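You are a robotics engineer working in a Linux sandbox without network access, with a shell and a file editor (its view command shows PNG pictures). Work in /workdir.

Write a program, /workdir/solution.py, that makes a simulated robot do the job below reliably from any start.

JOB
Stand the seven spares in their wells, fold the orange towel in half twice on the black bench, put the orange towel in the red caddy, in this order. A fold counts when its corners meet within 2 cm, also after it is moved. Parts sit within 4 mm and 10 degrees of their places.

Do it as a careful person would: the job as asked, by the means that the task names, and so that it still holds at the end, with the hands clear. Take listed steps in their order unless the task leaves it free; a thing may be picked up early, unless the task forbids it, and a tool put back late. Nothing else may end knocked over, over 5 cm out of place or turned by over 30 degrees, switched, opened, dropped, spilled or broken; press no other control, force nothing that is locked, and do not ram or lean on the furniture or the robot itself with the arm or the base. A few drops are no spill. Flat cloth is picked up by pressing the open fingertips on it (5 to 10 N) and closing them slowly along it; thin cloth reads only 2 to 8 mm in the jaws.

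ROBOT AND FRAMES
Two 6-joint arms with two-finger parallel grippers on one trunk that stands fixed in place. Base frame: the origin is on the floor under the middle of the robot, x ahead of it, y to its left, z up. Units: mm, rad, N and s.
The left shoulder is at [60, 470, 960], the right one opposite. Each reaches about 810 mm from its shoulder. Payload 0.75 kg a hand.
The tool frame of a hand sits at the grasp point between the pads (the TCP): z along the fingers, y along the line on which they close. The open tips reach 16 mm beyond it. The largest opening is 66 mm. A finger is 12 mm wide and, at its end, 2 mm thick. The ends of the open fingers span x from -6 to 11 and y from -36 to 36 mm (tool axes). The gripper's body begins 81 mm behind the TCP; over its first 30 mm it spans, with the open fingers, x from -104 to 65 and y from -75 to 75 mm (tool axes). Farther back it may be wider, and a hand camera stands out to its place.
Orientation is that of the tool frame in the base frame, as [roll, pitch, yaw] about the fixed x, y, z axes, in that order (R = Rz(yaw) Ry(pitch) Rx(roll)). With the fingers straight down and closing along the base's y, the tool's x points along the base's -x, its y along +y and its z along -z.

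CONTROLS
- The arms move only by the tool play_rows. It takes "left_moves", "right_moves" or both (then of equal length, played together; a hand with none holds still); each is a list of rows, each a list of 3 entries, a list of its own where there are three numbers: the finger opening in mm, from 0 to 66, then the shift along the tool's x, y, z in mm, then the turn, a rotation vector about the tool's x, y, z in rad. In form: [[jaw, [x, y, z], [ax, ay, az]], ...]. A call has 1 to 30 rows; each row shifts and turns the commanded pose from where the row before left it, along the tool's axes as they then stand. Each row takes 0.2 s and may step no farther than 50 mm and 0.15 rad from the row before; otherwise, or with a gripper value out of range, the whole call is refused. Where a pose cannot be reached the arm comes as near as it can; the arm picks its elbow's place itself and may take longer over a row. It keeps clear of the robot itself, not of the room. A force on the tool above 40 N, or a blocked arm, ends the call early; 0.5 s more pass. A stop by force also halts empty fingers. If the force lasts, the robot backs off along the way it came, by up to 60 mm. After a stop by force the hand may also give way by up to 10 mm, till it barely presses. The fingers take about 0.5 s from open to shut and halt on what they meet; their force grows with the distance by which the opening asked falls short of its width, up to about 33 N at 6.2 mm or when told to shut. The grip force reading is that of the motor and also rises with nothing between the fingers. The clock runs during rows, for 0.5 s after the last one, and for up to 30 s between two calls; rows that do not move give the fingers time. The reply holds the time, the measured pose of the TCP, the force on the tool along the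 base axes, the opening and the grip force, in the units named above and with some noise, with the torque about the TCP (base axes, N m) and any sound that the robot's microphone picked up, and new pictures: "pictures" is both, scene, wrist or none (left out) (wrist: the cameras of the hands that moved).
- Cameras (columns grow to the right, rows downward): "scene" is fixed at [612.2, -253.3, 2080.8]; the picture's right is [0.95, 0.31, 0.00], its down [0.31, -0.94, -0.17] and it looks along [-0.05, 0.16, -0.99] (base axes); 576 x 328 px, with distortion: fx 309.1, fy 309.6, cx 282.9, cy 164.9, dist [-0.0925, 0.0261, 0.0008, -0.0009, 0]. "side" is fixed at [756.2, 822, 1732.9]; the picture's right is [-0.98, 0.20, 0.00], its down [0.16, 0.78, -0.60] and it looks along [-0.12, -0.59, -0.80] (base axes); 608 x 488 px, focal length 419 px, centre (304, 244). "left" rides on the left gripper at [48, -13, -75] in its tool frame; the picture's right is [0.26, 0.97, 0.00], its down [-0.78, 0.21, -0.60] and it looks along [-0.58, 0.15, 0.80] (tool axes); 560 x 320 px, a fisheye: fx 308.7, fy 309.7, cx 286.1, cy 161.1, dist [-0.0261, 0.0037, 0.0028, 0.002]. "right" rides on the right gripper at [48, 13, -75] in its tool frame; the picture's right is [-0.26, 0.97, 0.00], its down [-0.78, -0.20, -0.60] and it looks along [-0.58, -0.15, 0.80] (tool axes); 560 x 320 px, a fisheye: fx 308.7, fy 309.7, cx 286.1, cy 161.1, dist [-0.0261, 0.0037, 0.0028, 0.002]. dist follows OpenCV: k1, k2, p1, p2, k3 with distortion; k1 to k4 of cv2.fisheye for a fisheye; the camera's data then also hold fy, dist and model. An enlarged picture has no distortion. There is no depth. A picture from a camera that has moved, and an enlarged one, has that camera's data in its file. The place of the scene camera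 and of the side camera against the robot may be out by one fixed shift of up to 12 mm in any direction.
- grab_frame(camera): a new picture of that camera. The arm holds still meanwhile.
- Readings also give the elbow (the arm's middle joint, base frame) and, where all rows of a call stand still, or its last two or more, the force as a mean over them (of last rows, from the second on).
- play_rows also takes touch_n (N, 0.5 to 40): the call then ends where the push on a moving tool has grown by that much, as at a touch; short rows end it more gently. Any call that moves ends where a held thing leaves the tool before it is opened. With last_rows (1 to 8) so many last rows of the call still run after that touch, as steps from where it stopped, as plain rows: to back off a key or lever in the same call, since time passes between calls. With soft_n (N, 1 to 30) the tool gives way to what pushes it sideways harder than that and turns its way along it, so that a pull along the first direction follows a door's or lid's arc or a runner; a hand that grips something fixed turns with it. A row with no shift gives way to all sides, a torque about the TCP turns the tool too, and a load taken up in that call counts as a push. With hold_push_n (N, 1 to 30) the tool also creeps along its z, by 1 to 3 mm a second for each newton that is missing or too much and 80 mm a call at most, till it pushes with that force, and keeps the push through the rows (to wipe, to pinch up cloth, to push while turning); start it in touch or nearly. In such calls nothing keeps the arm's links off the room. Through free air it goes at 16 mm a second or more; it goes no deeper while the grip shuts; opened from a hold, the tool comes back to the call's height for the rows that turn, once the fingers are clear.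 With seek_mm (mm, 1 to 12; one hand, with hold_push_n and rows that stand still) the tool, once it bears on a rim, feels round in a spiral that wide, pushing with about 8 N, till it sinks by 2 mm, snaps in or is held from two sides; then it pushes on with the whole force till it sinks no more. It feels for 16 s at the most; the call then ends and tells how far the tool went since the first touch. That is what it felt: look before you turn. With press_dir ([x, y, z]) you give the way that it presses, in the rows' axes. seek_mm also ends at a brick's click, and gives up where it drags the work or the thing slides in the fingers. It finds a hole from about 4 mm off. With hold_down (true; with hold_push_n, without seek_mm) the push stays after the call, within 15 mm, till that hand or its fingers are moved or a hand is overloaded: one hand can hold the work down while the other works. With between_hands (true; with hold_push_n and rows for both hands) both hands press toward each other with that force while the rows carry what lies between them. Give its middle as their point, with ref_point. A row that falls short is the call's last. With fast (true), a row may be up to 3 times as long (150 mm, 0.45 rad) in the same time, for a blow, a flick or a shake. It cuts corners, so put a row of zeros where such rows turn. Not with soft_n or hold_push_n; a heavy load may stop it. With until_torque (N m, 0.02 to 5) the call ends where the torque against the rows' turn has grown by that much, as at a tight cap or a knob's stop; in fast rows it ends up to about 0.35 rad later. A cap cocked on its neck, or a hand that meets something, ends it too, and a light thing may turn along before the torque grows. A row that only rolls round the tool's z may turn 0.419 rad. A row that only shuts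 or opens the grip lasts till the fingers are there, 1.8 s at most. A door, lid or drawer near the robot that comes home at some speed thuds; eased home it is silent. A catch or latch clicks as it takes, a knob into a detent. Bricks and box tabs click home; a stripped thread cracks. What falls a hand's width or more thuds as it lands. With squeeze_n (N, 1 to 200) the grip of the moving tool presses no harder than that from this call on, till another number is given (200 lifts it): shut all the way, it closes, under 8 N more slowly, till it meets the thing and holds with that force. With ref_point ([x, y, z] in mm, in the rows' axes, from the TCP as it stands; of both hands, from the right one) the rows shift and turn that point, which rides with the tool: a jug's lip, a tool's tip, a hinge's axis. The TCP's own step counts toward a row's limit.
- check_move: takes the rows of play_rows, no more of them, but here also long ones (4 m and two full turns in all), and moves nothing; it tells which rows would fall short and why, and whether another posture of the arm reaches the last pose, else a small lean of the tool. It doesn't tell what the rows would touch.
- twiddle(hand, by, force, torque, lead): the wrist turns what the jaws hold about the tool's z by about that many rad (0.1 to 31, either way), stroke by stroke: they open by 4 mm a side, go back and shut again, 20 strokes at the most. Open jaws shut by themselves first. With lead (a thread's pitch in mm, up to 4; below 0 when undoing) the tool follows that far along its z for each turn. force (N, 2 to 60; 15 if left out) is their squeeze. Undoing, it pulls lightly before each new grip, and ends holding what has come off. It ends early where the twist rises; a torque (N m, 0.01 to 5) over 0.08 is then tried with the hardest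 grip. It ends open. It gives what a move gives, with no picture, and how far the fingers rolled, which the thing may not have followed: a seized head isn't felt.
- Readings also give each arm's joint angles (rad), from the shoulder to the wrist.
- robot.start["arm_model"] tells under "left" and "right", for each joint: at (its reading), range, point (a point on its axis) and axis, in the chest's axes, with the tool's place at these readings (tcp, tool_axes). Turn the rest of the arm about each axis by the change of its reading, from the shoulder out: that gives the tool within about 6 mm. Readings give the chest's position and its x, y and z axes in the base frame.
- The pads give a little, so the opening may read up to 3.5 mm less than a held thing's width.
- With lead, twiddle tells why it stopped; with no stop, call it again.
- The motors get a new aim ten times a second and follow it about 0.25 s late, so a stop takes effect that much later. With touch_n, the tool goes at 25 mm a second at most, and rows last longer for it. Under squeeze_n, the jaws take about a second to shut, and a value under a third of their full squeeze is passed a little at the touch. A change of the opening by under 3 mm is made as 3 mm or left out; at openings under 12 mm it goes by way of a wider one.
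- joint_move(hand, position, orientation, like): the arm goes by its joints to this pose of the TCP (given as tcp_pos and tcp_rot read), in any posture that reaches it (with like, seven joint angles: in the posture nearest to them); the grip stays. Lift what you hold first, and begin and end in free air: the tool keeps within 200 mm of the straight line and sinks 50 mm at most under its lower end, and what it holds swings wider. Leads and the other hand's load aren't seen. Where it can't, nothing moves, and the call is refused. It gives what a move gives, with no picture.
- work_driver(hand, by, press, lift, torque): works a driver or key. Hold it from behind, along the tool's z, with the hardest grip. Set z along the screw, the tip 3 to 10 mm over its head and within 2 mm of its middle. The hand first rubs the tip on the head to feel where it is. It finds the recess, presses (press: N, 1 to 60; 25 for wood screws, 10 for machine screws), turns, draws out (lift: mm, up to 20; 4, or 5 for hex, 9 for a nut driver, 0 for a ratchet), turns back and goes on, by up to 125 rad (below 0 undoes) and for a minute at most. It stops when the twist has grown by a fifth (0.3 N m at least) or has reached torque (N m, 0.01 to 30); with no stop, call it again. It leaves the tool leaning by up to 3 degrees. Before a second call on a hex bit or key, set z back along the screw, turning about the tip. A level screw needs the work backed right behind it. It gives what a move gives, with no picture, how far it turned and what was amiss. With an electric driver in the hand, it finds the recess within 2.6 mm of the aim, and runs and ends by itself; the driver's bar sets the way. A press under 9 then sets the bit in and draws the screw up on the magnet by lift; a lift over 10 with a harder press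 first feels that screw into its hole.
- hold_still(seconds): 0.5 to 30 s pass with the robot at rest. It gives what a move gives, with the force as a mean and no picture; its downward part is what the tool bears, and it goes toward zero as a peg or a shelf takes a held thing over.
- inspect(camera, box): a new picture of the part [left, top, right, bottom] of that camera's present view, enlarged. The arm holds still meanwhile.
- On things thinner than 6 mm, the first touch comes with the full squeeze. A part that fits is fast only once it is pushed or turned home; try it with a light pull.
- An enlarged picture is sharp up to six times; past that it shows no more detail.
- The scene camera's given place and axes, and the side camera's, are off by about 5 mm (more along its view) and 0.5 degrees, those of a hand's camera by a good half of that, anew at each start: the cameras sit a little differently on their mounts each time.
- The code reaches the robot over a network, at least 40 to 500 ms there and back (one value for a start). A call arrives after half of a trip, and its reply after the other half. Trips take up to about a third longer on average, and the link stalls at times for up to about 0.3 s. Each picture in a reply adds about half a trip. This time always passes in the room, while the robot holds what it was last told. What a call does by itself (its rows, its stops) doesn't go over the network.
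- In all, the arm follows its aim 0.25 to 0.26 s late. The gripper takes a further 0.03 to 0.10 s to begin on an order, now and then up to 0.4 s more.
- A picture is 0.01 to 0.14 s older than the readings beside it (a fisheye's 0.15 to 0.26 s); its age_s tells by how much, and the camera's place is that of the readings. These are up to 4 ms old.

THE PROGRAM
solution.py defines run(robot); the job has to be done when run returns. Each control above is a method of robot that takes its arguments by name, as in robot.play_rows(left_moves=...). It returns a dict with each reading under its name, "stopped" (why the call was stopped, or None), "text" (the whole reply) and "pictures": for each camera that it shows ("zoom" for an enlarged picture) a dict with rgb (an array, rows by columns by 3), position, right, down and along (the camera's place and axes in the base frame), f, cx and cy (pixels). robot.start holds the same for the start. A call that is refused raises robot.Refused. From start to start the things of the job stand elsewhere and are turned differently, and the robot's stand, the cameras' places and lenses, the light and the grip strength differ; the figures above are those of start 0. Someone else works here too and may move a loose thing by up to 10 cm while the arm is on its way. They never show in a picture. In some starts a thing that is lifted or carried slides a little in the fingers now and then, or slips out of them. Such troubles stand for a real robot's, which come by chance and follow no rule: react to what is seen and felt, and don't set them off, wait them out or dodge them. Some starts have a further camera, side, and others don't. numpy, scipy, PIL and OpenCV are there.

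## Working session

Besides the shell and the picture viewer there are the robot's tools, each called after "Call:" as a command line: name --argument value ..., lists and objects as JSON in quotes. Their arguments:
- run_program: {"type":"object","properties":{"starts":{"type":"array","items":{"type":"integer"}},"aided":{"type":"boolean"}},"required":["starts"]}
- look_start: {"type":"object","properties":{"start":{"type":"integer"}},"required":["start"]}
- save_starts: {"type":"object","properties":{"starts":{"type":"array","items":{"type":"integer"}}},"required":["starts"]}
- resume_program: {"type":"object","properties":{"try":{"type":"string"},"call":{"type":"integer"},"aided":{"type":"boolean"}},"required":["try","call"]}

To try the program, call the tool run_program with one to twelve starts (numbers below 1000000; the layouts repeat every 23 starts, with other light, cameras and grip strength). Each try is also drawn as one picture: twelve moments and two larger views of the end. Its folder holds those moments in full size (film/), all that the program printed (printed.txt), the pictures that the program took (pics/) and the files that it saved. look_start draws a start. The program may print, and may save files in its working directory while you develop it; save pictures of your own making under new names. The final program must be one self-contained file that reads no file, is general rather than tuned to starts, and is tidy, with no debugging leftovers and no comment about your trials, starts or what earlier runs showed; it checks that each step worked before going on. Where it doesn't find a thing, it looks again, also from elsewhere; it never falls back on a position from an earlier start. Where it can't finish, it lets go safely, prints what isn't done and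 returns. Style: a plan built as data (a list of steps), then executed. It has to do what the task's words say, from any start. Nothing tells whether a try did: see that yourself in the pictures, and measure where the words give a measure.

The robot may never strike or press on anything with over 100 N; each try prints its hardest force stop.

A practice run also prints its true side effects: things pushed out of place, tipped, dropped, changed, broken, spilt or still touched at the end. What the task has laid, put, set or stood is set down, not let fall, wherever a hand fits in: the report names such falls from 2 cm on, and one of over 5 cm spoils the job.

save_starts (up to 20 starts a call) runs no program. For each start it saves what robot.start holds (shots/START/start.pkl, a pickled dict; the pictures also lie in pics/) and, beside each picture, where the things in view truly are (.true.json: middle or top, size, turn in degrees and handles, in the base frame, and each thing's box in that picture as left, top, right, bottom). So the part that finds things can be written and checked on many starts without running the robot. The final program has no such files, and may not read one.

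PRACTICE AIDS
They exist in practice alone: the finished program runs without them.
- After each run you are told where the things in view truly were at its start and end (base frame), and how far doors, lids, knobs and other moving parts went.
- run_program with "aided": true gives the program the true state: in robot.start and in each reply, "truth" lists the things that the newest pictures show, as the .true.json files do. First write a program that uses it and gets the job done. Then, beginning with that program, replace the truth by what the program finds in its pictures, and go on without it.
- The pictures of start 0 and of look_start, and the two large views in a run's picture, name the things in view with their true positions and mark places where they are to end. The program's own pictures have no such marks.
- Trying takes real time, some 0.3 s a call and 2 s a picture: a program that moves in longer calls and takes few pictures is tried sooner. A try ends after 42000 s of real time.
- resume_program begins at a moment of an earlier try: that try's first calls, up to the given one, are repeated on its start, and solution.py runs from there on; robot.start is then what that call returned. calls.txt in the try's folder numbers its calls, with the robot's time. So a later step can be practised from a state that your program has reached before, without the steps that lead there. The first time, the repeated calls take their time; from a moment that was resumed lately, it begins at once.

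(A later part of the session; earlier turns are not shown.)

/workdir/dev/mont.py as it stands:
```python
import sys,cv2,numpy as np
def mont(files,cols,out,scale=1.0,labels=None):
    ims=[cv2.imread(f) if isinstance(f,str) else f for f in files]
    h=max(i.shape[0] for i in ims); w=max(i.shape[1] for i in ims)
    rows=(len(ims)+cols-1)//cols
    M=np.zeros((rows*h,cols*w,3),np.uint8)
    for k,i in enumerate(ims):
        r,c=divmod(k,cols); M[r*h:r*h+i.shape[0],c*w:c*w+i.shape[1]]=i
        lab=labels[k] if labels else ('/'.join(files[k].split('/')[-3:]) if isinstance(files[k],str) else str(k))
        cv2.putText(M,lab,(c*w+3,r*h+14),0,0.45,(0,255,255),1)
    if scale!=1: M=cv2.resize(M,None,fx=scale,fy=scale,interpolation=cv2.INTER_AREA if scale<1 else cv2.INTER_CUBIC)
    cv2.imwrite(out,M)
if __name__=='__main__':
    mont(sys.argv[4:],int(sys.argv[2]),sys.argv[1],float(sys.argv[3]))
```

```bash
cd /workdir && cat src/88_cloth_handling.py src/90_towel.py
```

```text
# ---------------------------------------------------------------- handling cloth

TIP = FINGER_SECTIONS[0, 0]
LEAST_CLOTH = 1.2  # the opening under which the jaws hold no cloth
PINCH_JAW, PINCH_PUSH, SLIDE_PUSH = 50.0, 9.0, 4.0
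SCOOP_ROLL, CLAMP_ROLL, CARRY_ROLL = 0.95, 0.8, 0.1
GRIP_DEPTH, GRIP_INSET = 30.0, 38.0  # how far from a folded towel's end and from its open side the fingertips clamp it


def tips_at(point, facing, roll=0.0, pitch=0.0, aside=0.0):
    """The tool pose with the fingertips at a point, swung to the left of facing by roll and along it by pitch."""
    R = turn(facing * roll) @ hand_axes(heading(facing), facing * pitch)
    return Pose(point - R @ [0, aside, TIP] + UP * 5 * abs(math.sin(pitch)), R)


def first_in_reach(arm, routes):
    """The first of these lists of poses that the arm takes with ease, or else the easiest."""
    routes = list(routes)
    eases = [min(arm.ease(*route), 0.05) for route in routes]
    note("reach", arm.name, int(np.argmax(eases)), max(eases)) if max(eases) < 0.05 else None
    if max(eases) < -0.05:
        raise Mishap(f"the towel is out of the {arm.name} arm's reach")
    return routes[int(np.argmax(eases))]


def rolled(arm, point, facing, roll):
    """The pose with the fingertips at a point that comes as near to this roll as the arm allows."""
    changes = sorted(np.arange(-1, 1, 0.04), key=abs)
    return first_in_reach(arm, ([tips_at(point, facing, roll + change)] for change in changes))[0]


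def end_borders(corners, inward):
    """The two sides at an end of the towel and that end itself, each as a line with the cloth to its left."""
    (near, far), across = corners, unit(corners[1] - corners[0])
    lines = (near + 100 * inward, near + 8 * inward), (far + 8 * inward, far + 100 * inward), (near + 8 * across, far - 8 * across)
    return [line[::int(np.sign(np.cross(across, inward)[2]))] for line in lines]


def find_end(view, corners, inward, thickness, reach):
    """An end of the towel in a picture: its near and its far corner, given about where they are."""
    edges = [cloth_side(view, *line, thickness, reach) for line in end_borders(corners, inward)]
    if None in edges:
        raise Mishap("the towel isn't where it was seen")
    found = np.array([crossing(edge, edges[2]) for edge in edges[:2]])
    tag(what="end", corners=found)
    note("end", view.source[0], found[:, :2].ravel(), (found - corners)[:, :2].ravel())
    return found


def end_viewpoint(work, arm, corners, inward):
    """The pose from which the hand's camera sees an end of the towel best: unhidden, from close by and not from one side."""
    lens, middle, things, boxes = work.rig.lens(arm), corners.mean(axis=0), obstacles(work), hand_boxes(arm.jaw)
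    lens.hidden = finger_shade(lens, arm.mount, arm.jaw, 6)
    border = np.array([np.linspace(*line, 8) for line in end_borders(corners, inward)])

    def merit(pose):
        lens.pose = pose * arm.mount
        away = lens.pose.p - middle
        if arm.ease(pose) < -0.05 or abs(arm.polar(pose)[5]) > 2.2 or clearance(work, arm, pose, boxes, things) < 24:
            return -np.inf
        gaps = np.arccos(np.max(unit(border - lens.pose.p) @ unit(things - lens.pose.p).T, axis=2)) * length(away)
        seen = np.mean(in_sight(lens, lens.pixels(border), 20) & (gaps > 7), axis=1)
        return (min(arm.ease(pose), 0.05) * 10 + 2 * min(seen.min(), 0.75) + 0.3 * seen.mean() - length(away) / 800
                - 0.5 * abs(np.cross(inward, away)[2]) / away[2] + work.dither(0.04))

    return max((aimed(arm, middle + height * UP - back * way, middle + ahead * way)
                for way in map(level, heading(inward) + np.arange(20) * math.pi / 10)
                for height in (240, 300) for back in range(20, 300, 50) for ahead in (0, 60, 120)), key=merit)


def sight_end(work, arm, corners, inward, thickness):
    """Looks with the hand's camera where exactly an end of the towel is."""
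    rig, arm.jaw = work.rig, OPEN
    rig.park(*[other for other in rig.arms if other is not arm])
    rig.swing(arm, end_viewpoint(work, arm, corners, inward), rest=2)
    return find_end(rig.look(arm), corners, inward, thickness, 16)


def free_pitches(work, point, facing):
    """The pitches at which a hand can press on the cloth at this point and stay clear of the spares."""
    things, boxes = obstacles(work), hand_boxes(OPEN)
    return [0.0, *itertools.takewhile(lambda pitch: box_gap(boxes, tips_at(point, facing, 0, pitch).inverse()(things)) > 0,
                                      np.arange(0.05, 1, 0.05))]


def press_cloth(rig, goals, jaw, push):
    """Presses the fingertips on the cloth at these poses, coming from just above them."""
    for arm in goals:
        arm.jaw = jaw
    above = {arm: goal.shifted(UP * 18) for arm, goal in goals.items()}
    rig.lines({arm: [pose] for arm, pose in above.items()}, rest=2)
    rig.settle(above, 1.5, 2)
    rig.lines({arm: [arm.goal.shifted(-UP * 16)] for arm in goals}, 40.0, touching=True)
    rig.play({arm: [None] * 8 for arm in goals}, hold_push_n=push, squeeze_n=200)
    note("pressed", [(goal.inverse() * arm.pose).p for arm, goal in goals.items()])


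def slide_cloth(work, strokes):
    """Slides the flat cloth under the fingertips; each arm's stroke is a point, the way that the hand faces and a shift."""
    rig = work.rig
    routes = {arm: first_in_reach(arm, ([tips_at(point + part * shift, facing, 0, pitch) for part in (0, 1)]
                                        for pitch in free_pitches(work, point, facing)))
              for arm, (point, facing, shift) in strokes.items()}
    rig.follow({arm: arm.swing_to(arm.raised(route[0], 150)) for arm, route in routes.items()})
    press_cloth(rig, {arm: route[0] for arm, route in routes.items()}, 16.0, SLIDE_PUSH)
    rig.lines({arm: [arm.goal.shifted(route[1].p - route[0].p)] for arm, route in routes.items()}, 40.0, rest=2, touching=True,
              hold_push_n=SLIDE_PUSH)
    note("slid", [(route[1].inverse() * arm.pose).p for arm, route in routes.items()])
    rig.lines({arm: [arm.pose.shifted(UP * 20), arm.raised(arm.pose, 150)] for arm in routes})


def pinch(work, goals):
    """Presses the open fingertips on the flat cloth at these poses and closes them slowly along it, till each hand holds it."""
    rig, arms = work.rig, list(goals)
    rig.follow({arm: arm.swing_to(arm.raised(goals[arm], 150)) for arm in arms})
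    for jaw in (PINCH_JAW, PINCH_JAW + 8, OPEN):
        press_cloth(rig, {arm: goals[arm] for arm in arms}, jaw, PINCH_PUSH)
        jaws = [*np.arange(jaw, 0, -4), 0, 0, 0]
        rig.play({arm: [None] * len(jaws) for arm in arms}, jaws, hold_push_n=PINCH_PUSH)
        rig.grip(arms, 0.0)
        note("pinched", [((goals[arm].inverse() * arm.pose).p, arm.width) for arm in arms])
        rig.lines({arm: [goals[arm].shifted(UP * 20)] for arm in arms}, 50.0)
        arms = [arm for arm in arms if arm.width < LEAST_CLOTH]
        if not arms:
            break
    check_cloth(*goals)


def check_cloth(*arms):
    for arm in arms:
        if arm.width < LEAST_CLOTH:
            raise Mishap(f"the {arm.name} hand has no hold of the towel")
        arm.least_width = LEAST_CLOTH


def scoop(work, arm, near, far, inward):
    """Slips a finger under the rounded fold at an end of the towel, slides it along that end and clamps all layers.

    Returns the way from the near corner to the fingertips.
    """
    rig, facing, arm.jaw = work.rig, work.towel.across, OPEN
    side, grip = np.sign(np.cross(facing, inward)[2]), near + GRIP_INSET * unit(far - near)
    stops = [far - 7 * facing + depth * inward + height * UP for depth, height in ((-15, 150), (-15, 14), (-15, 3), (18, 0))]
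    stops.append(grip + (GRIP_DEPTH - 4) * inward)
    high, low, down, entered, under, clamp = first_in_reach(arm, (
        [tips_at(stop, facing, side * SCOOP_ROLL, pitch, -side * (OPEN / 2 + 1)) for stop in stops]
        + [tips_at(grip + GRIP_DEPTH * inward + 12 * UP, facing, side * CLAMP_ROLL, pitch, -side * 3)]
        for pitch in sorted(np.arange(-0.48, 0.5, 0.04), key=abs)))
    rig.swing(arm, high)
    rig.line(arm, low)
    rig.line(arm, arm.goal.nudged(down.minus(arm.pose)), 40.0, touching=True)
    rig.press(arm, 2, 6)
    note("scoop down", arm.pose.p - down.p)
    rig.line(arm, arm.goal.shifted(at_height(entered.p - arm.pose.p, 0)), 50.0, touching=True, **arm.bearing_down(2))
    note("entered", arm.pose.p - entered.p)
    rig.lines({arm: [under.shifted(UP * 3 - 14 * facing - 12 * inward), under.shifted(UP * 3)]}, 60.0, touching=True)
    note("scoop in", arm.pose.p - under.p)
    border = cloth_side(rig.look(arm), *(near + 34 * inward, near + 6 * inward)[::int(side)], 2 * CLOTH, 14)
    dragged = min((border[1] - near) @ facing, 3) if border else 0
    note("dragged", dragged)
    start, parts = arm.goal, np.minimum(np.arange(1, 11) / 8, 1)
    rig.play({arm: [arm.command(start.toward(clamp, min(1.1 * part, 1))) for part in parts]}, list(OPEN * (1 - parts)),
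             squeeze_n=200)
    note("clamped", arm.pose.p - clamp.p, arm.width)
    peek(work, arm)
    check_cloth(arm)
    return at_height(arm.pose(TIP * UP) - near - dragged * facing, 0)


def nudge_end(work, arm, edge, inward, depth):
    """Pushes the towel's edge in by this much with the flat side of the shut fingers."""
    rig, arm.jaw = work.rig, 0.0
    high, low, pushed = first_in_reach(arm, (
        [tips_at(edge + ahead * inward + height * UP, inward, 0, pitch) for ahead, height in ((-20, 130), (-20, 5), (depth, 5))]
        for pitch in np.arange(0.1, 0.8, 0.04)))
    rig.swing(arm, high)
    rig.line(arm, low, 80.0)
    rig.line(arm, arm.goal.nudged(pushed.minus(arm.pose)), 25.0, rest=2, touching=True)
    note("squared", depth, arm.pose.p - pushed.p)
    peek(work, arm)
    rig.lines({arm: [low, high]})


# ---------------------------------------------------------------- folding and stowing the towel

OPEN_TOWEL, HALF_TOWEL, QUARTER_TOWEL = (400.0, 248.0), (395.0, 124.0), (200.0, 129.0)
PINCH_FROM_END = 27.0
PINCH_BIAS = {"left": -1.0, "right": -3.0}  # shortens the upper half, which slides forward as it is laid down


def lies_as(towel, size):
    """Whether the towel's outline is a neat rectangle of about this length and width."""
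    return abs(towel.length - size[0]) < 22 and np.all(np.abs(towel.widths - size[1]) < 20) and towel.misfit < 1500


def folding_place(work):
    """Where on the bench the middle of the first fold is to lie: between the arms and clear of the caddy."""
    top, between = work.top, np.mean([arm.link.shoulder for arm in work.arms], axis=0)
    place = at_height(between + 400 * top.across, work.bench)
    place += top.across * max((top.corners[0] - place) @ top.across + 180, 0)
    return place + top.along * max(between[1] + 10 - place[1], np.max((caddy_corners(work.caddy) - place) @ top.along) + 245)


def cloth_middle(work, middle):
    """Where to pinch for equal halves: toward wrinkles that hide cloth, and away from those that a finger would catch."""
    across, offsets = work.towel.across, np.arange(-100.0, 101, 10)
    wrinkles = work.roughness(middle + np.outer(offsets, across)) ** 3
    shift = wrinkles @ (offsets - 55 * np.sign(offsets)) / wrinkles.sum() / 7
    note("wrinkle shift", shift)
    return middle + across * (np.clip(shift, -3, 3) + work.dither(1.0))


def towel_ends(work):
    """For each arm, the near and the far corner of the towel's end on its side, and the way inward from there."""
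    if len(work.arms) < 2:
        raise Unfinished("only one hand reaches the towel")
    towel = work.towel
    return list(zip(work.arms, (towel.corners[[3, 2]], towel.corners[:2]), (-towel.along, towel.along)))


def spread_towel(work):
    """Draws the open towel's near edge toward the robot where a pleat narrows it or its middle line is hard to reach."""
    across, ends = work.top.across, towel_ends(work)

    def ease(pull):
        holds = [(arm, corners.mean(axis=0) + PINCH_FROM_END * inward - pull * across + CLOTH * UP, inward)
                 for arm, corners, inward in ends]
        return min(max(arm.ease(tips_at(hold, inward, 0, pitch)) for pitch in free_pitches(work, hold, inward))
                   for arm, hold, inward in holds)

    pulls = np.arange(0, max(work.top.depth(work.towel.corners).min(), 1), 10)
    pull, strokes = max(pulls, key=lambda pull: min(ease(pull), 0.15)) if ease(0) < 0.02 else 0, {}
    for arm, (near, far), inward in ends:
        pleat = OPEN_TOWEL[1] - length(far - near)
        shift = pull + pleat * (pleat > 18)
        if shift:
            strokes[arm] = near + 30 * across + 40 * inward + CLOTH * UP, inward, -(shift + 20) * across
    note("spread", pull, len(strokes))
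    if strokes:
        slide_cloth(work, strokes)
        find_towel(work)


def fold_along(work):
    """Lifts the towel by its middle line, so that its halves hang together, and lays it down again."""
    rig, across, along = work.rig, work.top.across, work.top.along
    find_towel(work)
    if lies_as(work.towel, HALF_TOWEL):
        return
    if abs(work.towel.length - OPEN_TOWEL[0]) > 30 or work.towel.widths.min() < 170:
        raise Unfinished("the towel doesn't lie open")
    spread_towel(work)
    if not lies_as(work.towel, OPEN_TOWEL):
        raise Mishap("the towel doesn't lie flat")
    ends, holds, routes = towel_ends(work), [], {}
    for arm, corners, inward in ends:
        middle = sight_end(work, arm, corners, inward, CLOTH).mean(axis=0) + PINCH_FROM_END * inward
        holds.append(cloth_middle(work, middle) + PINCH_BIAS[arm.name] * work.towel.across)
    for (arm, _, inward), hold, sign in zip(ends, holds, (-1, 1)):
        end = folding_place(work) - sign * along * (length(holds[0] - holds[1]) / 2 + 5)
        routes[arm] = first_in_reach(arm, (
            [tips_at(hold + rise, inward, 0, pitch) for rise in (CLOTH * UP, 170 * UP - 25 * across - 3 * inward)]
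            + [tips_at(end + ahead * across + height * UP, sign * along, sign * min(roll * part, roll), pitch)
               for ahead, height, part in ((-175, 155, 0), (-90, 70, 0.5), (-22, 14, 1), (0, 8, 1), (25, 25, 1), (0, 150, 0))]
            for pitch in free_pitches(work, hold + CLOTH * UP, inward) for roll in np.arange(0.6, -0.41, -0.1)))
    pinch(work, {arm: route[0] for arm, route in routes.items()})
    rig.lines({arm: route[1:2] for arm, route in routes.items()})
    rig.lines({arm: route[2:3] for arm, route in routes.items()})
    rig.lines({arm: route[3:6] for arm, route in routes.items()}, touching=True)
    rig.grip(work.arms, 20.0)
    rig.lines({arm: route[6:] for arm, route in routes.items()})
    find_towel(work)
    if not lies_as(work.towel, HALF_TOWEL):
        raise Mishap("the towel's long edges don't meet")


def fold_across(work):
    """Takes the halved towel by its left end, draws it straight and lays that end on the other."""
    rig, arm, view = work.rig, work.arms[0], find_towel(work)
    towel, along, across = work.towel, work.towel.along, work.towel.across
    if lies_as(towel, QUARTER_TOWEL):
        return
    if not lies_as(towel, HALF_TOWEL):
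        raise Unfinished("the towel doesn't lie in half")
    work.hem = np.ptp(border_and_stripe(view, towel.corners[3], -along, across, 2 * CLOTH))
    near, far = sight_end(work, arm, towel.corners[[3, 2]], -along, 2 * CLOTH)
    grip = scoop(work, arm, near, far, -along)
    depth, inset = -grip @ along, grip @ across + 2
    room = np.max((caddy_corners(work.caddy) - towel.corners[0]) @ along) + 210
    drag = along * max(room, 20 - towel.corners[0, 1], 30)
    rig.line(arm, tips_at(near + grip + drag + 22 * across + 20 * UP, across, -0.7), 90.0)
    corners = towel.corners[:2] + drag
    near, far = find_end(rig.zoom(np.vstack([corners, corners + 90 * along]), margin=50), corners, along, 2 * CLOTH, 40)
    work.lower_end, end = near, near + inset * across
    route = first_in_reach(arm, (
        [tips_at(end + back * along + height * UP, across, roll, pitch) for back, height, roll in (
            (290, 100, -0.3), (200, 175, 0.1), (110, 105, 0.25), (depth + 20, 42, lean), (depth + 3, 20, 0),
            (-25, 36, 0), (0, 140, 0))]
        for pitch in np.arange(0, 0.6, 0.04) for lean in (0.6, 0.5, 0.4, 0.3, 0.2)))
    rig.lines({arm: route[:3]})
    rig.lines({arm: route[3:5]}, 60.0, touching=True)
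    note("laid", depth, inset, arm.pose.p - route[4].p, arm.width)
    peek(work, arm, 100)
    rig.grip([arm], 36.0)
    rig.line(arm, route[5], 40.0)
    rig.line(arm, route[6])
    find_towel(work)
    if not lies_as(work.towel, QUARTER_TOWEL):
        raise Mishap("the towel's ends don't meet")


def in_caddy(work):
    """Whether all of the towel lies in the caddy's compartment."""
    corners = work.caddy.inverse()(work.towel.corners)[:, :2]
    return bool(np.all((corners > -CADDY_HALF - 4) & (corners < [CADDY_HALF[0] + 4, RACK_EDGE + 4])))


def open_corner(work):
    """The corner of the folded towel's outline at which its four corners meet, and the ways along and across from there."""
    towel = work.towel
    pointing = work.caddy.R @ [-1, 1, 0] if in_caddy(work) else -towel.along - towel.across
    corner = towel.corners[np.argmax(towel.corners @ pointing)] + UP * CADDY_FLOOR * in_caddy(work)
    return corner, *(axis * np.sign(axis @ (towel.middle - corner)) for axis in (towel.along, towel.across))


def stagger(work):
    """Looks by how much layers stand out beyond others at the folded towel's open end."""
    view = find_towel(work)
    corner, inward, aside = open_corner(work)
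    border, stripe = border_and_stripe(view, corner, inward, aside, 4 * CLOTH)
    lower = border if in_caddy(work) else (work.lower_end - corner) @ inward
    note("stagger", stripe - work.hem - border, lower - border)
    return max(stripe - work.hem, lower) - border


def square_corners(work, *allowances):
    """Pushes in layers that stand out at the folded towel's open end, once for each allowance that they pass."""
    excess = stagger(work)
    for allowance in allowances:
        if excess > allowance:
            corner, inward, aside = open_corner(work)
            arm, corners = rack_arm(work), np.array([corner, corner + aside * work.towel.widths.mean()])
            edge = sight_end(work, arm, corners, inward, 4 * CLOTH)[0] + 16 * aside
            nudge_end(work, arm, edge, inward, min(excess - allowance + 8, 13))
            excess = stagger(work)
    if excess > 19:
        raise Mishap("the towel's corners don't meet")


def stowing_route(work, arm):
    """Poses that bring the hanging towel over the caddy, lay it down toward the robot and draw the fingers off it."""
    ahead, facing, end = work.caddy.R[:, 0], -work.caddy.R[:, 1], work.caddy([-75, 20 - GRIP_INSET, CADDY_FLOOR])
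    return [rolled(arm, end + x * ahead + height * UP, facing, roll) for x, height, roll in (
        (110, 305, CARRY_ROLL), (190, 200, CARRY_ROLL), (205, 160, 0.2), (140, 90, 0.5), (50, 25, 0.6), (0, 14, 0.6),
        (-48, 30, 0.1), (-48, 130, 0))]


def stow_towel(work):
    """Takes the folded towel by its open end, carries it over the spares and lays it in the caddy the same way up."""
    rig, arm = work.rig, rack_arm(work)
    check_caddy(work)
    find_towel(work)
    towel, along, across = work.towel, work.towel.along, work.towel.across
    if not lies_as(towel, QUARTER_TOWEL):
        raise Unfinished("the towel isn't folded")
    if in_caddy(work):
        return
    route = stowing_route(work, arm)
    near, far = sight_end(work, arm, towel.corners[:2], along, 4 * CLOTH)
    grip = near + scoop(work, arm, near, far, along)
    rig.lines({arm: [rolled(arm, grip + ahead * along + height * UP, across, roll) for ahead, height, roll in
                     ((10, 30, 0.7), (80, 150, CARRY_ROLL), (80, 215, CARRY_ROLL))]}, 70.0)
    rig.follow({arm: arm.swing_to(rolled(arm, grip - 40 * along + 310 * UP, across, CARRY_ROLL), route[0])}, 110.0)
    peek(work, arm, 200)
    rig.lines({arm: route[1:4]}, 70.0)
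    rig.lines({arm: route[4:6]}, 70.0, touching=True)
    peek(work, arm, 170)
    rig.grip([arm], 44.0)
    peek(work, arm, 170)
    rig.line(arm, route[6], 50.0)
    rig.line(arm, route[7])
    find_towel(work)
    if not (in_caddy(work) and lies_as(work.towel, QUARTER_TOWEL)):
        raise Mishap("the towel doesn't lie folded in the caddy")


def lower_towel(work, arms):
    """Brings the hands that hold the towel down to the caddy's floor, if they are over it, or else to the free bench."""
    middle = np.mean([arm.pose.p for arm in arms], axis=0)
    drop = middle[2] - work.bench - 50
    aside = at_height(folding_place(work) - middle, 0) * (work.caddy.inverse()(middle)[1] > RACK_EDGE - 40)
    if drop > 20:
        work.rig.lines({arm: [arm.goal.shifted(aside), arm.goal.shifted(aside - UP * drop)] for arm in arms}, touching=True)
```

```bash
cd /workdir && cat src/70_rig.py && ls && ls runs 2>/dev/null | tail -30; cat g.sh m.sh
```

```text
# ---------------------------------------------------------------- moving and looking

HANDS = ("left", "right")
OPEN = 66.0
FINGERS_DOWN = np.diag([-1.0, 1.0, -1.0])


class Unfinished(Exception):
    """A step can't be completed."""


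class Mishap(Exception):
    """A move went otherwise than planned; the step may be tried again after a new look."""


def hand_axes(facing, lean=(0.0, 0.0, 0.0)):
    """Fingers down with the camera looking along the heading facing, then leaned so that the tips swing along lean."""
    return turn(np.cross(lean, UP)) @ about_z(facing) @ FINGERS_DOWN


class Arm:
    """One arm's state. Poses are true ones, save aim, which is the pose last commanded."""

    def __init__(self, name, link, survey):
        self.name, self.link, self.survey = name, link, survey
        self.jaw, self.aim, self.trim = OPEN, None, np.zeros(6)
        self.least_width = None  # the opening under which what it holds is lost
        self.sag = np.array([0.011, 0.055, 0.009])
        self.doubt = np.diag([0, 0, 0, 0, 0, 0, 0.003, 0.015, 0.002]) ** 2

    def read(self, reply):
        self.read_pose = Pose(reply[self.name + "_tcp_pos"],
                              Rotation.from_euler("xyz", reply[self.name + "_tcp_rot"]).as_matrix())
        self.q = self.link.inverse(self.read_pose)
        self.width = reply[self.name + "_width"]
        self.force = np.array(reply.get(self.name + "_mean force", reply[self.name + "_contact_force"]))

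    @property
    def offsets(self):
        return self.survey["joints", self.name]

    @property
    def pose(self):
        return self.link.forward(self.q + self.offsets).shifted(self.survey["base", self.name])

    def joints_for(self, pose):
        """What the joints read when the tool truly stands at this pose."""
        return self.link.inverse(pose.shifted(-self.survey["base", self.name])) - self.offsets

    def loads(self, q):
        """How far each of the sag's terms lets the joints hang below their command."""
        loads = np.zeros((6, 3))
        loads[1, :2] = 1.0, length((self.link.chain(q)[1][4] - self.link.shoulder)[:2]) / 1000 - 0.4
        loads[2, 2] = math.sin(q[1] + q[2])
        return loads

    def stiction(self, q):
        """By how much each joint trails its command, in rad; the shoulder's friction grows with its load."""
        return np.array([4, max(11 + 30 * self.loads(q)[1, 1], 6), 5, 1.5, 1.5, 3.5]) / 1000

    def droop(self, q):
        return self.loads(q) @ self.sag

    def command(self, pose):
        q = self.joints_for(pose)
        return q - self.droop(q)

    @property
    def goal(self):
        """The true pose that the present command asks for."""
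        q = self.link.inverse(self.aim) - self.trim
        return self.link.forward(q + self.droop(q) + self.offsets).shifted(self.survey["base", self.name])

    def row(self, q, jaw):
        """The row that takes the command to these joint angles and this opening; None keeps either as it is."""
        step = np.zeros(6) if q is None else (self.aim.inverse() * self.link.forward(q)).minus(Pose())
        step /= max(1, length(step[:3]) / 49, length(step[3:]) / 0.145)
        self.aim = self.aim * Pose().nudged(step)
        if jaw is not None:
            self.jaw, self.least_width = float(np.clip(jaw, 0, OPEN)), None
        return [self.jaw, np.round(step[:3], 4).tolist(), np.round(step[3:], 6).tolist()]

    def forget_aim(self):
        """Guesses the command from the readings, after the robot has changed it by itself."""
        self.aim, self.trim = self.link.forward(self.q - self.droop(self.q)), np.zeros(6)
        self.doubt = block_diag(np.diag([12, 12, 12, 0.025, 0.025, 0.025]) ** 2, self.doubt[6:, 6:])

    def forget_depth(self, way):
        """Guesses from the readings how far the robot has moved the command along this way in order to press."""
        self.aim = self.aim.shifted(way * ((self.pose.p - self.goal.p) @ way))
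        self.doubt[:3, :3] += np.outer(way, way) * 8 ** 2 + np.eye(3)

    def learn_aim(self):
        """With the hand at rest in free air, corrects the command and the sag by the readings."""
        q = self.link.inverse(self.aim) - self.trim
        jacobian = self.link.jacobian(q)
        slope = np.column_stack([np.eye(6), jacobian @ self.loads(q)])
        noise = jacobian * (0.004 + 0.5 * (self.stiction(q) - np.abs(self.trim)))
        gain = self.doubt @ slope.T @ np.linalg.inv(slope @ self.doubt @ slope.T + noise @ noise.T)
        step = gain @ jacobian @ (self.q - q - self.droop(q))
        self.aim, self.sag = self.aim.nudged(step[:6]), self.sag + step[6:]
        self.doubt = self.doubt - gain @ slope @ self.doubt

    def bearing_down(self, force):
        """The options under which the hand keeps pushing straight down."""
        return {"hold_push_n": force, "press_dir": (-self.aim.R[2]).tolist()}

    def ease(self, *poses):
        return min(self.link.ease(pose) for pose in poses)

    def radius(self, points):
        return np.linalg.norm((np.asarray(points) - self.link.shoulder)[..., :2], axis=-1)

    def outward(self, point):
        return unit(at_height(np.asarray(point) - self.link.shoulder, 0))

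    def polar(self, pose):
        """A pose as bearing, radius and height round the waist, with the hand's lean and spin against that bearing."""
        away = pose.p - self.link.shoulder
        R = about_z(-heading(away)) @ pose.R
        axis = np.cross(-UP, R[:, 2])
        swing = unit(axis) * math.atan2(length(axis), -R[2, 2])
        return np.array([heading(away), length(away[:2]), pose.p[2], swing[0], swing[1],
                         heading(-(turn(-swing) @ R)[:, 0])])

    def from_polar(self, polar):
        bearing, radius, z, swing_x, swing_y, spin = polar
        return Pose(at_height(self.link.shoulder + radius * level(bearing), z),
                    about_z(bearing) @ turn([swing_x, swing_y, 0]) @ about_z(spin) @ FINGERS_DOWN)

    def line_to(self, *stops):
        poses = [self.goal, *stops]

        def path(s):
            leg = min(int(s * len(stops)), len(stops) - 1)
            return poses[leg].toward(poses[leg + 1], s * len(stops) - leg)
        return path

    def swing_to(self, *stops):
        polars = np.array([self.polar(pose) for pose in (self.goal, *stops)])
        return lambda s: self.from_polar([np.interp(s * len(stops), range(len(polars)), part) for part in polars.T])

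    def raised(self, pose, by):
        """The pose lifted, and drawn in as far as the arm's reach asks."""
        pose = pose.shifted(UP * by)
        wrist = pose.p - self.link.hand * pose.R[:, 2] - self.link.shoulder
        excess = length(wrist[:2]) - math.sqrt((self.link.span - 10) ** 2 - wrist[2] ** 2)
        return pose.shifted(-max(excess, 0) * unit(at_height(wrist, 0)))

    def rest_pose(self):
        """Folded over the robot's own stand, out of the overhead camera's way."""
        return self.from_polar([-math.copysign(1.45, self.link.shoulder[1]), 230, self.link.shoulder[2] + 70, 0, 0, 0])


class Rig:
    """The robot's controls, in calibrated terms."""

    def __init__(self, robot):
        self.robot, start = robot, robot.start
        links = {hand: Linkage(start["arm_model"][hand], start["chest position"]) for hand in HANDS}
        self.survey = Survey(links)
        self.arms = [Arm(hand, links[hand], self.survey) for hand in HANDS]
        self.lenses = {name: View(picture) for name, picture in start["pictures"].items()}
        self.read(start)
        for arm in self.arms:
            arm.forget_aim()
            arm.mount = arm.read_pose.inverse() * self.lenses[arm.name].pose

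    def read(self, reply):
        self.reply = reply
        for arm in self.arms:
            arm.read(reply)

    def play(self, commands, jaws=None, **options):
        """Plays lists of joint commands, one list per arm, with a list of openings for all."""
        first, count = 0, len(next(iter(commands.values())))
        jaws = [None] * count if jaws is None else jaws
        while first < count:
            part = slice(first, first + 30)
            moves = {arm.name + "_moves": list(map(arm.row, joints[part], jaws[part])) for arm, joints in commands.items()}
            self.read(self.robot.play_rows(**moves, **options))
            stopped = self.reply["stopped"]
            if "hold_push_n" not in options and any(length(arm.goal.p - arm.pose.p) > 50 for arm in commands):
                stopped = stopped or "the arm did not follow"
            if stopped:
                note("STOPPED", stopped[:90], [arm.width for arm in commands])
            for arm in commands:
                if stopped or "out of reach" in self.reply["text"]:
                    arm.forget_aim()
                elif "hold_push_n" in options:
                    arm.forget_depth(arm.aim.R @ options.get("press_dir", UP))
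            for arm in commands:
                if arm.least_width and arm.width < arm.least_width:
                    arm.least_width = None
                    raise Mishap(f"the {arm.name} hand lost its hold")
            if stopped and "held thing" not in stopped:
                raise Mishap(stopped)
            first += int(re.search(r"row (\d+)", stopped + " row 30")[1]) if stopped else 30

    def follow(self, paths, speed=200.0, rest=1, touching=False, **options):
        """Moves arms together along paths, each a function from 0..1 to true poses, easing in and out."""
        marks = np.linspace(0, 1, 41)
        cost = np.full(40, 1e-6)
        for path in paths.values():
            poses = [path(s) for s in marks]
            steps = np.array([b.minus(a) for a, b in zip(poses, poses[1:])])
            cost = np.maximum.reduce([cost, np.linalg.norm(steps[:, :3], axis=1) / (0.2 * speed),
                                      np.linalg.norm(steps[:, 3:], axis=1) / min(0.125, speed / 1000)])
        total = np.append(0, np.cumsum(cost))
        count = int(math.ceil(total[-1])) + 2
        pace = np.minimum(1, np.minimum(np.arange(count) + 1, count - np.arange(count)) / 3)
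        stations = np.interp(np.cumsum(pace) / pace.sum() * total[-1], total, marks)
        commands = {}
        for arm, path in paths.items():
            before, commands[arm] = arm.command(path(0)), []
            for s in stations:
                q = arm.command(path(s))
                slack = arm.stiction(q)
                arm.trim, before = np.clip(arm.trim + 300 * slack * (q - before), -slack, slack), q
                commands[arm].append(q + arm.trim)
            commands[arm] += commands[arm][-1:] * rest
        self.play(commands, **options)
        if not touching:
            for arm in paths:
                arm.learn_aim()

    def line(self, arm, pose, speed=120.0, **options):
        self.follow({arm: arm.line_to(pose)}, speed, **options)

    def lines(self, routes, speed=90.0, **options):
        self.follow({arm: arm.line_to(*poses) for arm, poses in routes.items()}, speed, **options)

    def swing(self, arm, pose, speed=210.0, **options):
        self.follow({arm: arm.swing_to(pose)}, speed, **options)

    def settle(self, goals, within=1.5, tries=4):
        """Corrects the commands till each arm stands at its goal."""
        for _ in range(tries):
            errors = {arm: goal.minus(arm.pose) for arm, goal in goals.items()}
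            paths = {arm: arm.line_to(arm.goal.nudged(0.8 * error)) for arm, error in errors.items()
                     if length(error * [1, 1, 0.5, 40, 40, 40]) > within}
            if not paths:
                return
            self.follow(paths, 60.0)

    def grip(self, arms, jaw, rows=3, **options):
        self.play({arm: [None] * rows for arm in arms}, [jaw] * rows, **options)

    def press(self, arm, force, rows):
        """Lets the hand creep straight down till it pushes with this force."""
        self.play({arm: [None] * rows}, **arm.bearing_down(force))

    def park(self, *arms):
        """Draws arms up and in, then round to their rest."""
        paths = {}
        for arm in arms:
            rest = arm.rest_pose()
            if length(arm.pose.p - rest.p) > 40:
                paths[arm] = arm.swing_to(arm.from_polar([arm.polar(arm.goal)[0], *arm.polar(rest)[1:]]), rest)
        if paths:
            self.follow(paths, 210.0, rest=0)

    def calibrated(self, view, arm):
        """Gives a picture its camera's true pose and, for a hand's camera, the fingers' shade."""
        view.source = (arm.name, arm.q, arm.mount) if arm else ("scene", None, self.lenses["scene"].pose)
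        self.survey.refresh(view)
        if arm:
            view.hidden = finger_shade(view, arm.pose.inverse() * view.pose, arm.width, 2.5)
        return view

    def look(self, arm=None):
        """A new picture from an arm's camera, or from the overhead one."""
        name = arm.name if arm else "scene"
        reply = self.robot.grab_frame(camera=name)
        return self.with_pose(View(reply["pictures"][name]), arm)

    def with_pose(self, view, arm):
        if arm:
            arm.q = arm.link.inverse(view.pose * arm.mount.inverse())
        return self.calibrated(view, arm)

    def enlarged(self, middle, half, arm=None):
        name = arm.name if arm else "scene"
        size = self.lenses[name].size
        middle = np.clip(middle, 0, size)
        box = np.concatenate([np.maximum(middle - half, 0), np.minimum(middle + half, size)])
        reply = self.robot.inspect(camera=name, box=[int(round(v)) for v in box])
        return self.with_pose(View(reply["pictures"]["zoom"]), arm)

    def lens(self, arm=None):
        """A camera's whole view from where it now stands, to reckon with; its picture is an old one."""
        return self.calibrated(copy.copy(self.lenses[arm.name if arm else "scene"]), arm)

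    def zoom(self, points, arm=None, margin=15.0):
        """An enlarged picture that takes in these points."""
        wide = self.lens(arm)
        pixels = wide.pixels(np.atleast_2d(points))
        pad = margin * wide.focal[0] / length(np.mean(np.atleast_2d(points), axis=0) - wide.pose.p)
        half = np.maximum(np.ptp(pixels, axis=0) / 2 + pad, wide.size / 12)
        return self.enlarged((pixels.min(axis=0) + pixels.max(axis=0)) / 2, half, arm)

    def overview(self, points):
        """A sharp overhead picture of these points, stitched from enlarged tiles."""
        wide = self.lens()
        pixels = np.clip(wide.pixels(points), 0, wide.size)
        half, rim = wide.size / [12, 8.6], 5
        counts = np.ceil((np.ptp(pixels, axis=0) + 1) / (2 * (half - rim)))
        low = (pixels.min(axis=0) + pixels.max(axis=0)) / 2 - counts * (half - rim)
        tiles = np.unique((pixels - low) // (2 * (half - rim)), axis=0)
        return stitched([self.enlarged(low + (2 * tile + 1) * (half - rim), half) for tile in tiles])


__pycache__
dev
f.sh
g.sh
m.sh
mk.sh
n.sh
pics
runs
shots
solution.py
src
start0
view
067_start156
067_start157
067_start158
067_start160
068_start144
068_start152
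068_start156
068_start162
068_start164
068_start165
068_start168
068_start171
068_start173
068_start177
075_start165
076_start200
076_start201
076_start202
076_start203
076_start204
076_start206
076_start207
076_start208
076_start209
076_start210
076_start211
076_start212
077_start200
077_start201
077_start204
#!/bin/bash
# towel notes of the last N runs
for d in $(ls -d /workdir/runs/* | tail -${1:-1}); do echo "== ${d##*/}"; sed -n '/STEP fold the towel in half along/,$p' $d/notes.txt | grep -E "${2:-TRUE|stagger|dragged|MISHAP|UNFIN|reach|Error}" | cut -d' ' -f2- | uniq | cut -c1-120; done
#!/bin/bash
# m.sh N pattern : notes of the last N runs
for d in $(ls -d /workdir/runs/* | tail -$1); do echo "== $(basename $d)"; sed 's/  */ /g' $d/notes.txt | grep -E "${2:-.}" | cut -c1-${3:-150}; done
```

```bash
cd /workdir && grep -E "HOP|MISHAP|STEP|UNFIN" runs/077_start200/notes.txt | sed 's/  */ /g' | cut -c1-230 | head -40; cat dev/y1.py; sed -n 1,60p dev/x_base.py
```

```text
[0] STEP find the red caddy
[3] STEP find the bench and the towel
[6] STEP calibrate the arms by the caddy
[35] STEP stand the grease pot in its well
[52] HOP grease pot left 1.56 [521.8 412.5 738.7][ -0.4 -0.5 -15. ] [462. -2.2 743. ][ 0. 0. -45.] [ 0. 0. 43.][180. 20. 180.]
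[79] HOP grease pot right 2.67 [465.9 -2.9 744.1][-0.9 0.4 60. ] [ 593.2 -330.2 743. ][ 0. 0. 26.] [ 0. 0. 43.][180. 20. 180.]
[108] STEP stand the descaler bottle in its well
[113] HOP descaler bottle left 1.74 [472.3 338.6 739. ][ -0.2 -0.4 -75. ] [462. -2.2 743. ][ 0. 0. -45.] [ 0. 0. 48.][180. 20. 180.]
[139] HOP descaler bottle right 1.97 [465.9 0.2 741.8][-0.5 0.5 60.1] [ 540.3 -326.6 743. ][ 0. 0. 11.] [ 0. 0. 48.][180. 20. 180.]
[169] STEP stand the thermostat carton in its well
[174] HOP thermostat carton left 1.72 [581.7 279.6 738.4][ -0.2 0.3 -76.9] [462. -2.2 743. ][ 0. 0. -52.1] [ 0. 0. 48.][180. 20. 180.]
[199] HOP thermostat carton left 1.52 [467.8 0.1 741.7][ -0.1 0.1 -52. ] [398. 29.8 743. ][ 0. 0. -45.5] [ 0. 0. 48.][180. 20. 180.]
[225] HOP thermostat carton right 1.44 [402.3 33.5 741.8][ -0.3 0.4 -44.7] [398. -50.2 743. ][ 0. 0. -38.8] [ 0. 0. 48.][-180. 10. -90.]
[251] HOP thermostat carton right 1.84 [398.7 -48.8 740.8][ -0.2 0.4 -35.6] [ 493.5 -323.3 743. ][ 0. 0. -4.] [ 0. 0. 48.][180. 0. 180.]
[282] STEP stand the drain valve in its well
[287] HOP drain valve left 1.67 [332. 288.1 738.5][-0.3 0.3 15. ] [398. -50.2 743. ][ 0. 0. -60.] [ 0. 0. 42.][180. 20. 180.]
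[312] HOP drain valve right 2.20 [399.3 -49.3 741.3][ 0.5 0.3 45.2] [ 446.6 -320.1 743. ][ 0. 0. 26.] [ 0. 0. 42.][180. 0. 180.]
[344] STEP stand the anode rod in its well
[349] HOP anode rod left 1.64 [381.2 356.8 738.2][-1.2 0.3 15. ] [398. -42.2 743. ][ 0. 0. -60.] [ 0. 0. 54.][180. 20. 180.]
[376] HOP anode rod right 0.91 [400.9 -43.8 742.9][-0.2 1.5 44.9] [ 401.7 -317. 743. ][ 0. 0. 26.] [ 0. 0. 54.][180. 0. 180.]
import traceback
def run(robot):
    r=Rec(robot)
    try:
        first=0
        if globals().get("VARIANTS"): variant(*VARIANTS)
        if globals().get('RESUME'):
            run_,n,first=RESUME(robot) if callable(RESUME) else RESUME; w=restore(r,run_,n)
        else: w=Workplace(r)
        for step in PLAN[first:globals().get('UPTO',99)]:
            t=time.time(); c=time.process_time(); note('STEP',step.what)
            try: carry_out(w,step)
            except Unfinished as e: note('UNFINISHED',e); print('UNFINISHED',step.what,e); break
            rough=w.roughness; w.roughness=None; checkpoint(w,'%.0fs'%(time.time()-t)); w.roughness=rough
    except Exception: note(traceback.format_exc()); print(traceback.format_exc()[-90:])
    finally: save()
import pickle, time, os
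LOG=[]
class Rec:
    def __init__(s,robot):
        s.r=robot; s.start=robot.start; s.last=robot.start; s.Refused=robot.Refused
        LOG.append(('start',{},s.strip(robot.start)))
    def strip(s,d):
        o=dict(d); o['pictures']={c:{k:(cv2.imencode('.png',v[...,::-1])[1] if k=='rgb' else v) for k,v in p.items()} for c,p in (d.get('pictures') or {}).items()}
        return o
    def __getattr__(s,n):
        f=getattr(s.r,n)
        def g(**k):
            t=time.time(); d=f(**k); o=s.strip(d); o['wall']=time.time()-t; LOG.append((n,k,o))
            if 'left_tcp_pos' in d: s.last=d
            return d
        return g
def save(): pickle.dump(LOG,open('log.pkl','wb'))
def tag(**k): LOG[-1][2].update(k)
def rpose(d,h): return Pose(d[h+'_tcp_pos'],Rotation.from_euler('xyz',d[h+'_tcp_rot']).as_matrix())
def xtool(yaw,tilt=0,side=0):
    return about_z(yaw)@turn([side,0,0])@turn([0,-tilt,0])@np.diag([-1.,1,-1])
def xrows(a,b,jaw,step=40,astep=0.12):
    w=turn_of(a.R.T@b.R)
    n=int(max(1,np.ceil(length(b.p-a.p)/step),np.ceil(length(w)/astep)))
    out=[];R=a.R
    for i in range(n):
        out.append([float(jaw),(R.T@(b.p-a.p)/n).tolist(),(w/n).tolist()]); R=R@turn(w/n)
    return out
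class X:
    def __init__(s,r,h): s.r=r; s.h=h; s.c=rpose(r.last,h); s.jaw=66
    def go(s,T,still=2,step=40,**k):
        rows=xrows(s.c,T,s.jaw,step)+[[s.jaw,[0,0,0],[0,0,0]]]*still
        while len(rows)>30: s.r.play_rows(**{s.h+'_moves':rows[:30]}); rows=rows[30:]
        d=s.r.play_rows(**{s.h+'_moves':rows},**k); s.c=T; tag(cmd=(s.h,T.p,T.R)); return d
    def jm(s,T):
        d=s.r.joint_move(hand=s.h,position=T.p.tolist(),orientation=Rotation.from_matrix(T.R).as_euler('xyz').tolist()); s.c=T; tag(cmd=(s.h,T.p,T.R)); return d
def xzoom(r,cam,view,P,rad):
    px=view.pixels(np.array(P,float)); h=rad*view.focal[0]/length(np.array(P)-view.pose.p)
    b=[px[0]-h,px[1]-h,px[0]+h,px[1]+h]
    b=[int(round(np.clip(v,0,m))) for v,m in zip(b,list(view.size)*2)]
    try: return r.inspect(camera=cam,box=b)
    except r.Refused as e: print('refused',b,e)
def truths(d): return {t['name']+('T' if 'top' in t else ''):t for t in d.get('truth',[])}
import warnings; warnings.filterwarnings("ignore",message="Gimbal")
def fmt(a):
    if isinstance(a,Pose): return fmt(a.p)+fmt(np.degrees(Rotation.from_matrix(a.R).as_euler('xyz')))
    if isinstance(a,(float,np.floating)): return '%.2f'%a
    if isinstance(a,np.ndarray): return np.array2string(a,precision=1,suppress_small=True,max_line_width=200).replace('\n','')
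    if isinstance(a,(list,tuple)): return '('+' '.join(fmt(x) for x in a)+')'
    return str(a)
def note(*a):
    n=sum(1 for x in LOG if x[0] not in('start','check_move'))
    NOTES.append('[%d] '%n+' '.join(fmt(x) for x in a))
NOTES=[]
def save():
    pickle.dump(LOG,open('log.pkl','wb')); open('notes.txt','w').write('\n'.join(NOTES)+'\n')
TN={'grease pot':'grease pot','descaler bottle':'small descaler bottle','thermostat carton':'yellow thermostat carton','drain valve':'drain valve','anode rod':'anode rod','sealant stick':'sealant stick','lamp carton':'blue lamp carton'}
def tspare(T,n):
    t=T[TN[n]]; return Pose(t['centre'][:2]+[t['foot_top_z'][0]],about_z(np.radians(t['yaw']+90)))
_wp=Rig.with_pose
```

```bash
cd /workdir && sed -n 1,110p src/35_spares.py; cat dev/lib.py | head -50; cat dev/ed.py
```

```text
# ---------------------------------------------------------------- the spares
# A spare's axes: origin in the middle of its foot, z toward its top.

COLOURS = ("blue", "green", "red", "yellow", "pale", "grey")


class Shape:
    """A spare's looks: edges to fit, and surface spots with their colours."""

    clearness = 1.0  # how much of its edges a picture shows
    buried = -1.0  # the height up to which a well hides it

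    def in_well(self):
        shape = copy.copy(self)
        shape.buried = WELL_DEPTH + 1
        return shape

    def middle(self, pose):
        return pose(UP * self.height / 2)

    def top(self, pose):
        return float(pose(self.spots[0])[:, 2].max())

    def rests(self, stances):
        """Its poses on a level surface in these stances, turned every way that looks different."""
        poses = []
        for stance in stances:
            period = self.period(stance)
            count = max(1, int(round(period / math.radians(10 if stance == "lying" else 15))))
            poses += [Pose(R=about_z(period * i / count)) * pose for pose in self.stances[stance] for i in range(count)]
        return poses

    def facing(self, points, eye):
        """Which surface points the shape itself doesn't hide from the eye."""
        ray = points[:, None] + unit(eye - points)[:, None] * np.array([1, 2, 4, 7, 10, 14, 19, 25, 33, 44.0])[:, None]
        return ~self.inside(ray).any(axis=1) & (points[:, 2] > self.buried)

    def edges(self, eye):
        points, tangents = joined([self.creases] + self.flanks(eye))
        shown = self.facing(points, eye)
        return points[shown], tangents[shown]

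    def patches(self, eye):
        """The spots in sight, their normals, their colours and their shares of the outline's area."""
        points, areas, colours = self.spots
        share = np.maximum(np.sum(areas * unit(eye - points), axis=1), 0) * self.facing(points, eye)
        shown = share > 0
        return points[shown], unit(areas[shown]), colours[shown], share[shown] / share.sum()

    def lying(self, roll, lift):
        return Pose([-self.height / 2, 0, lift], turn([0, math.pi / 2, 0]) @ about_z(roll))


class Turned(Shape):
    """A round spare. Each band is (low z, high z, low radius, high radius, colour of its side, colour of its top)."""

    round = True

    def __init__(self, grip_height, *bands, clearness=1.0):
        self.bands, self.grip_height, self.clearness = bands, grip_height, clearness
        self.height, self.radius = bands[-1][1], max(band[2] for band in bands)
        self.half = np.full(2, self.radius)
        rings = {(z, r) for low, high, r0, r1, _, _ in bands for z, r in ((low, r0), (high, r1))}
        self.creases = joined([ring_edge([0, 0, z], r, 3.0) for z, r in sorted(rings)])
        spots = []
        for (low, high, r0, r1, side, top), above in zip(bands, [band[2] for band in bands[1:]] + [0]):
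            spots += self.band_spots((r0, low), (r1, high), side)
            if top:
                spots += self.band_spots((r1, high), (above, high), top)
        self.spots = joined(spots + self.band_spots((0, 0), (bands[0][2], 0), bands[0][4]))
        self.stances = {"standing": [Pose()], "lying": [self.lying(0, self.radius)],
                        "upside down": [Pose([0, 0, self.height], turn([0, math.pi, 0]))]}

    def period(self, stance):
        return 2 * math.pi if stance == "lying" else 0.0

    @staticmethod
    def band_spots(start, end, colour):
        spots = []
        profile, _ = line_edge(start, end, 6)
        dr, dz = np.subtract(end, start) / len(profile)
        for r, z in profile:
            points, tangents = ring_edge([0, 0, z], r, 7)
            areas = (np.cross(tangents, UP) * dz - UP * dr) * 2 * math.pi * r / len(points)
            spots.append((points, areas, np.full(len(points), COLOURS.index(colour))))
        return spots

    def inside(self, points):
        radius = np.interp(points[..., 2], [z for band in self.bands for z in band[:2]],
                           [r for band in self.bands for r in band[2:4]], 0, 0)
        return np.hypot(points[..., 0], points[..., 1]) < radius - 0.15

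    def flanks(self, eye):
        lines, away = [], max(length(eye[:2]), 1e-6)
        for low, high, r0, r1, _, _ in self.bands:
            cosine = (r0 + (r1 - r0) * (eye[2] - low) / (high - low)) / away
            if abs(cosine) < 0.9:
                for side in (-1, 1):
                    out = level(heading(eye) + side * math.acos(cosine))
                    lines.append(line_edge(out * r0 + UP * low, out * r1 + UP * high, 3.0 * length(eye) / away))
        return lines


class Carton(Shape):
    """A box-shaped spare of one colour."""

    round = False

    def __init__(self, grip_height, sides, height, colour):
        self.half, self.height, self.grip_height = np.array(sides) / 2, height, grip_height
import glob,pickle,json,sys,os
sys.path.insert(0,'/workdir/dev')
for _f in sorted(glob.glob('/workdir/src/*.py')): exec(compile(open(_f).read(),_f,'exec'))
from mont import mont
np.set_printoptions(precision=2,suppress=True,linewidth=170)
def dec(p):
    p=dict(p)
    if p['rgb'].ndim<3: p['rgb']=cv2.imdecode(p['rgb'],1)[...,::-1]
    return p
def rundir(run,s=None): return glob.glob(f'/workdir/runs/{int(run):03d}_'+('*' if s is None else f'start{s}'))[0]
def load(run,s=None): return pickle.load(open(rundir(run,s)+'/log.pkl','rb'))
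def wr(n,rgb): cv2.imwrite('/workdir/view/'+n,np.ascontiguousarray(rgb[...,::-1]) if rgb.ndim==3 else rgb)
def rpose(d,h): return Pose(d[h+'_tcp_pos'],Rotation.from_euler('xyz',d[h+'_tcp_rot']).as_matrix())
def truths(L):
    T={}
    for n,k,o in L[:6]:
        for t in o.get('truth',[]): T.setdefault(t['name']+('T' if 'top' in t else ''),t)
    return T
def tcaddy(T):
    c=T['red caddyT']; return Pose(c['top'],about_z(np.radians(c['yaw']+90)))*Pose([0,36,-4])
def draw(v,P,col=(0,255,0),im=None,sc=1):
    if im is None: im=cv2.resize(v.rgb[...,::-1],None,fx=sc,fy=sc,interpolation=cv2.INTER_CUBIC)
    for p in v.pixels(P):
        q=np.round((p+.5)*sc-.5).astype(int)
        if 0<=q[0]<im.shape[1] and 0<=q[1]<im.shape[0]: im[q[1]:q[1]+1+(sc<2),q[0]:q[0]+1+(sc<2)]=col
    return im
def note(*a): print(*a)
TN={'grease pot':'grease pot','descaler bottle':'small descaler bottle','thermostat carton':'yellow thermostat carton','drain valve':'drain valve','anode rod':'anode rod','sealant stick':'sealant stick','lamp carton':'blue lamp carton'}
def tspare(T,n):
    t=T[TN[n]]; return Pose(t['centre'][:2]+[t['foot_top_z'][0]],about_z(np.radians(t['yaw']+90)))
def lview(o):
    v=View(dec(list(o['pictures'].values())[0])); v.pose=Pose(*o['vpose']); v.source=(o['arm'] or 'scene',None,None)
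    if o['arm']: v.hidden=finger_shade(v,Pose(*o['tool']).inverse()*v.pose,o['width'],2.5)
    return v
def shot(s):
    T={}
    for c in('scene','side','left','right'):
        f=f'/workdir/shots/{s}/pics/000_{c}.true.json'
        if os.path.exists(f):
            for t in json.load(open(f))['things']: T.setdefault(t['name']+('T' if 'top' in t else ''),t)
    return pickle.load(open(f'/workdir/shots/{s}/start.pkl','rb')),T
D26=[23,25,26,28,30,31,33,35,36,38]
def otruth(o): return {t['name']+('T' if 'top' in t else ''):t for t in o.get('truth',[])}
def gauge(L):
    """true frame -> program's frame, by the caddy"""
    C=[o for n,k,o in L if 'caddy' in o][0]['caddy']; T=truths(L); t=tcaddy(T); return Pose(C[0]-t.p)
def starts(run): return sorted(int(d.split('start')[-1]) for d in glob.glob(f'/workdir/runs/{int(run):03d}_*'))
def numbered(L):
    n=-1
    for nm,k,o in L:
def sub(f,a,b):
    f=find(f); s=open(f).read(); assert s.count(a)==1,(f,a[:80],s.count(a)); open(f,'w').write(s.replace(a,b))
def find(f):
    import glob
    return f if '/' in f else glob.glob('/workdir/src/'+f+'*')[0]
def swap(f,name,new):
    """replace top-level def/class, or 'Class.method'"""
    import ast
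    f=find(f); s=open(f).read(); body=ast.parse(s).body
    for part in name.split('.'):
        node=[n for n in body if getattr(n,'name',None)==part][0]; body=node.body
    L=s.split('\n'); a=min([node.lineno]+[d.lineno for d in node.decorator_list])-1; b=node.end_lineno
    if not new:
        while b<len(L)-1 and not L[b].strip(): b+=1
    open(f,'w').write('\n'.join(L[:a]+(new.rstrip('\n').lstrip('\n').split('\n') if new else [])+L[b:]))
```

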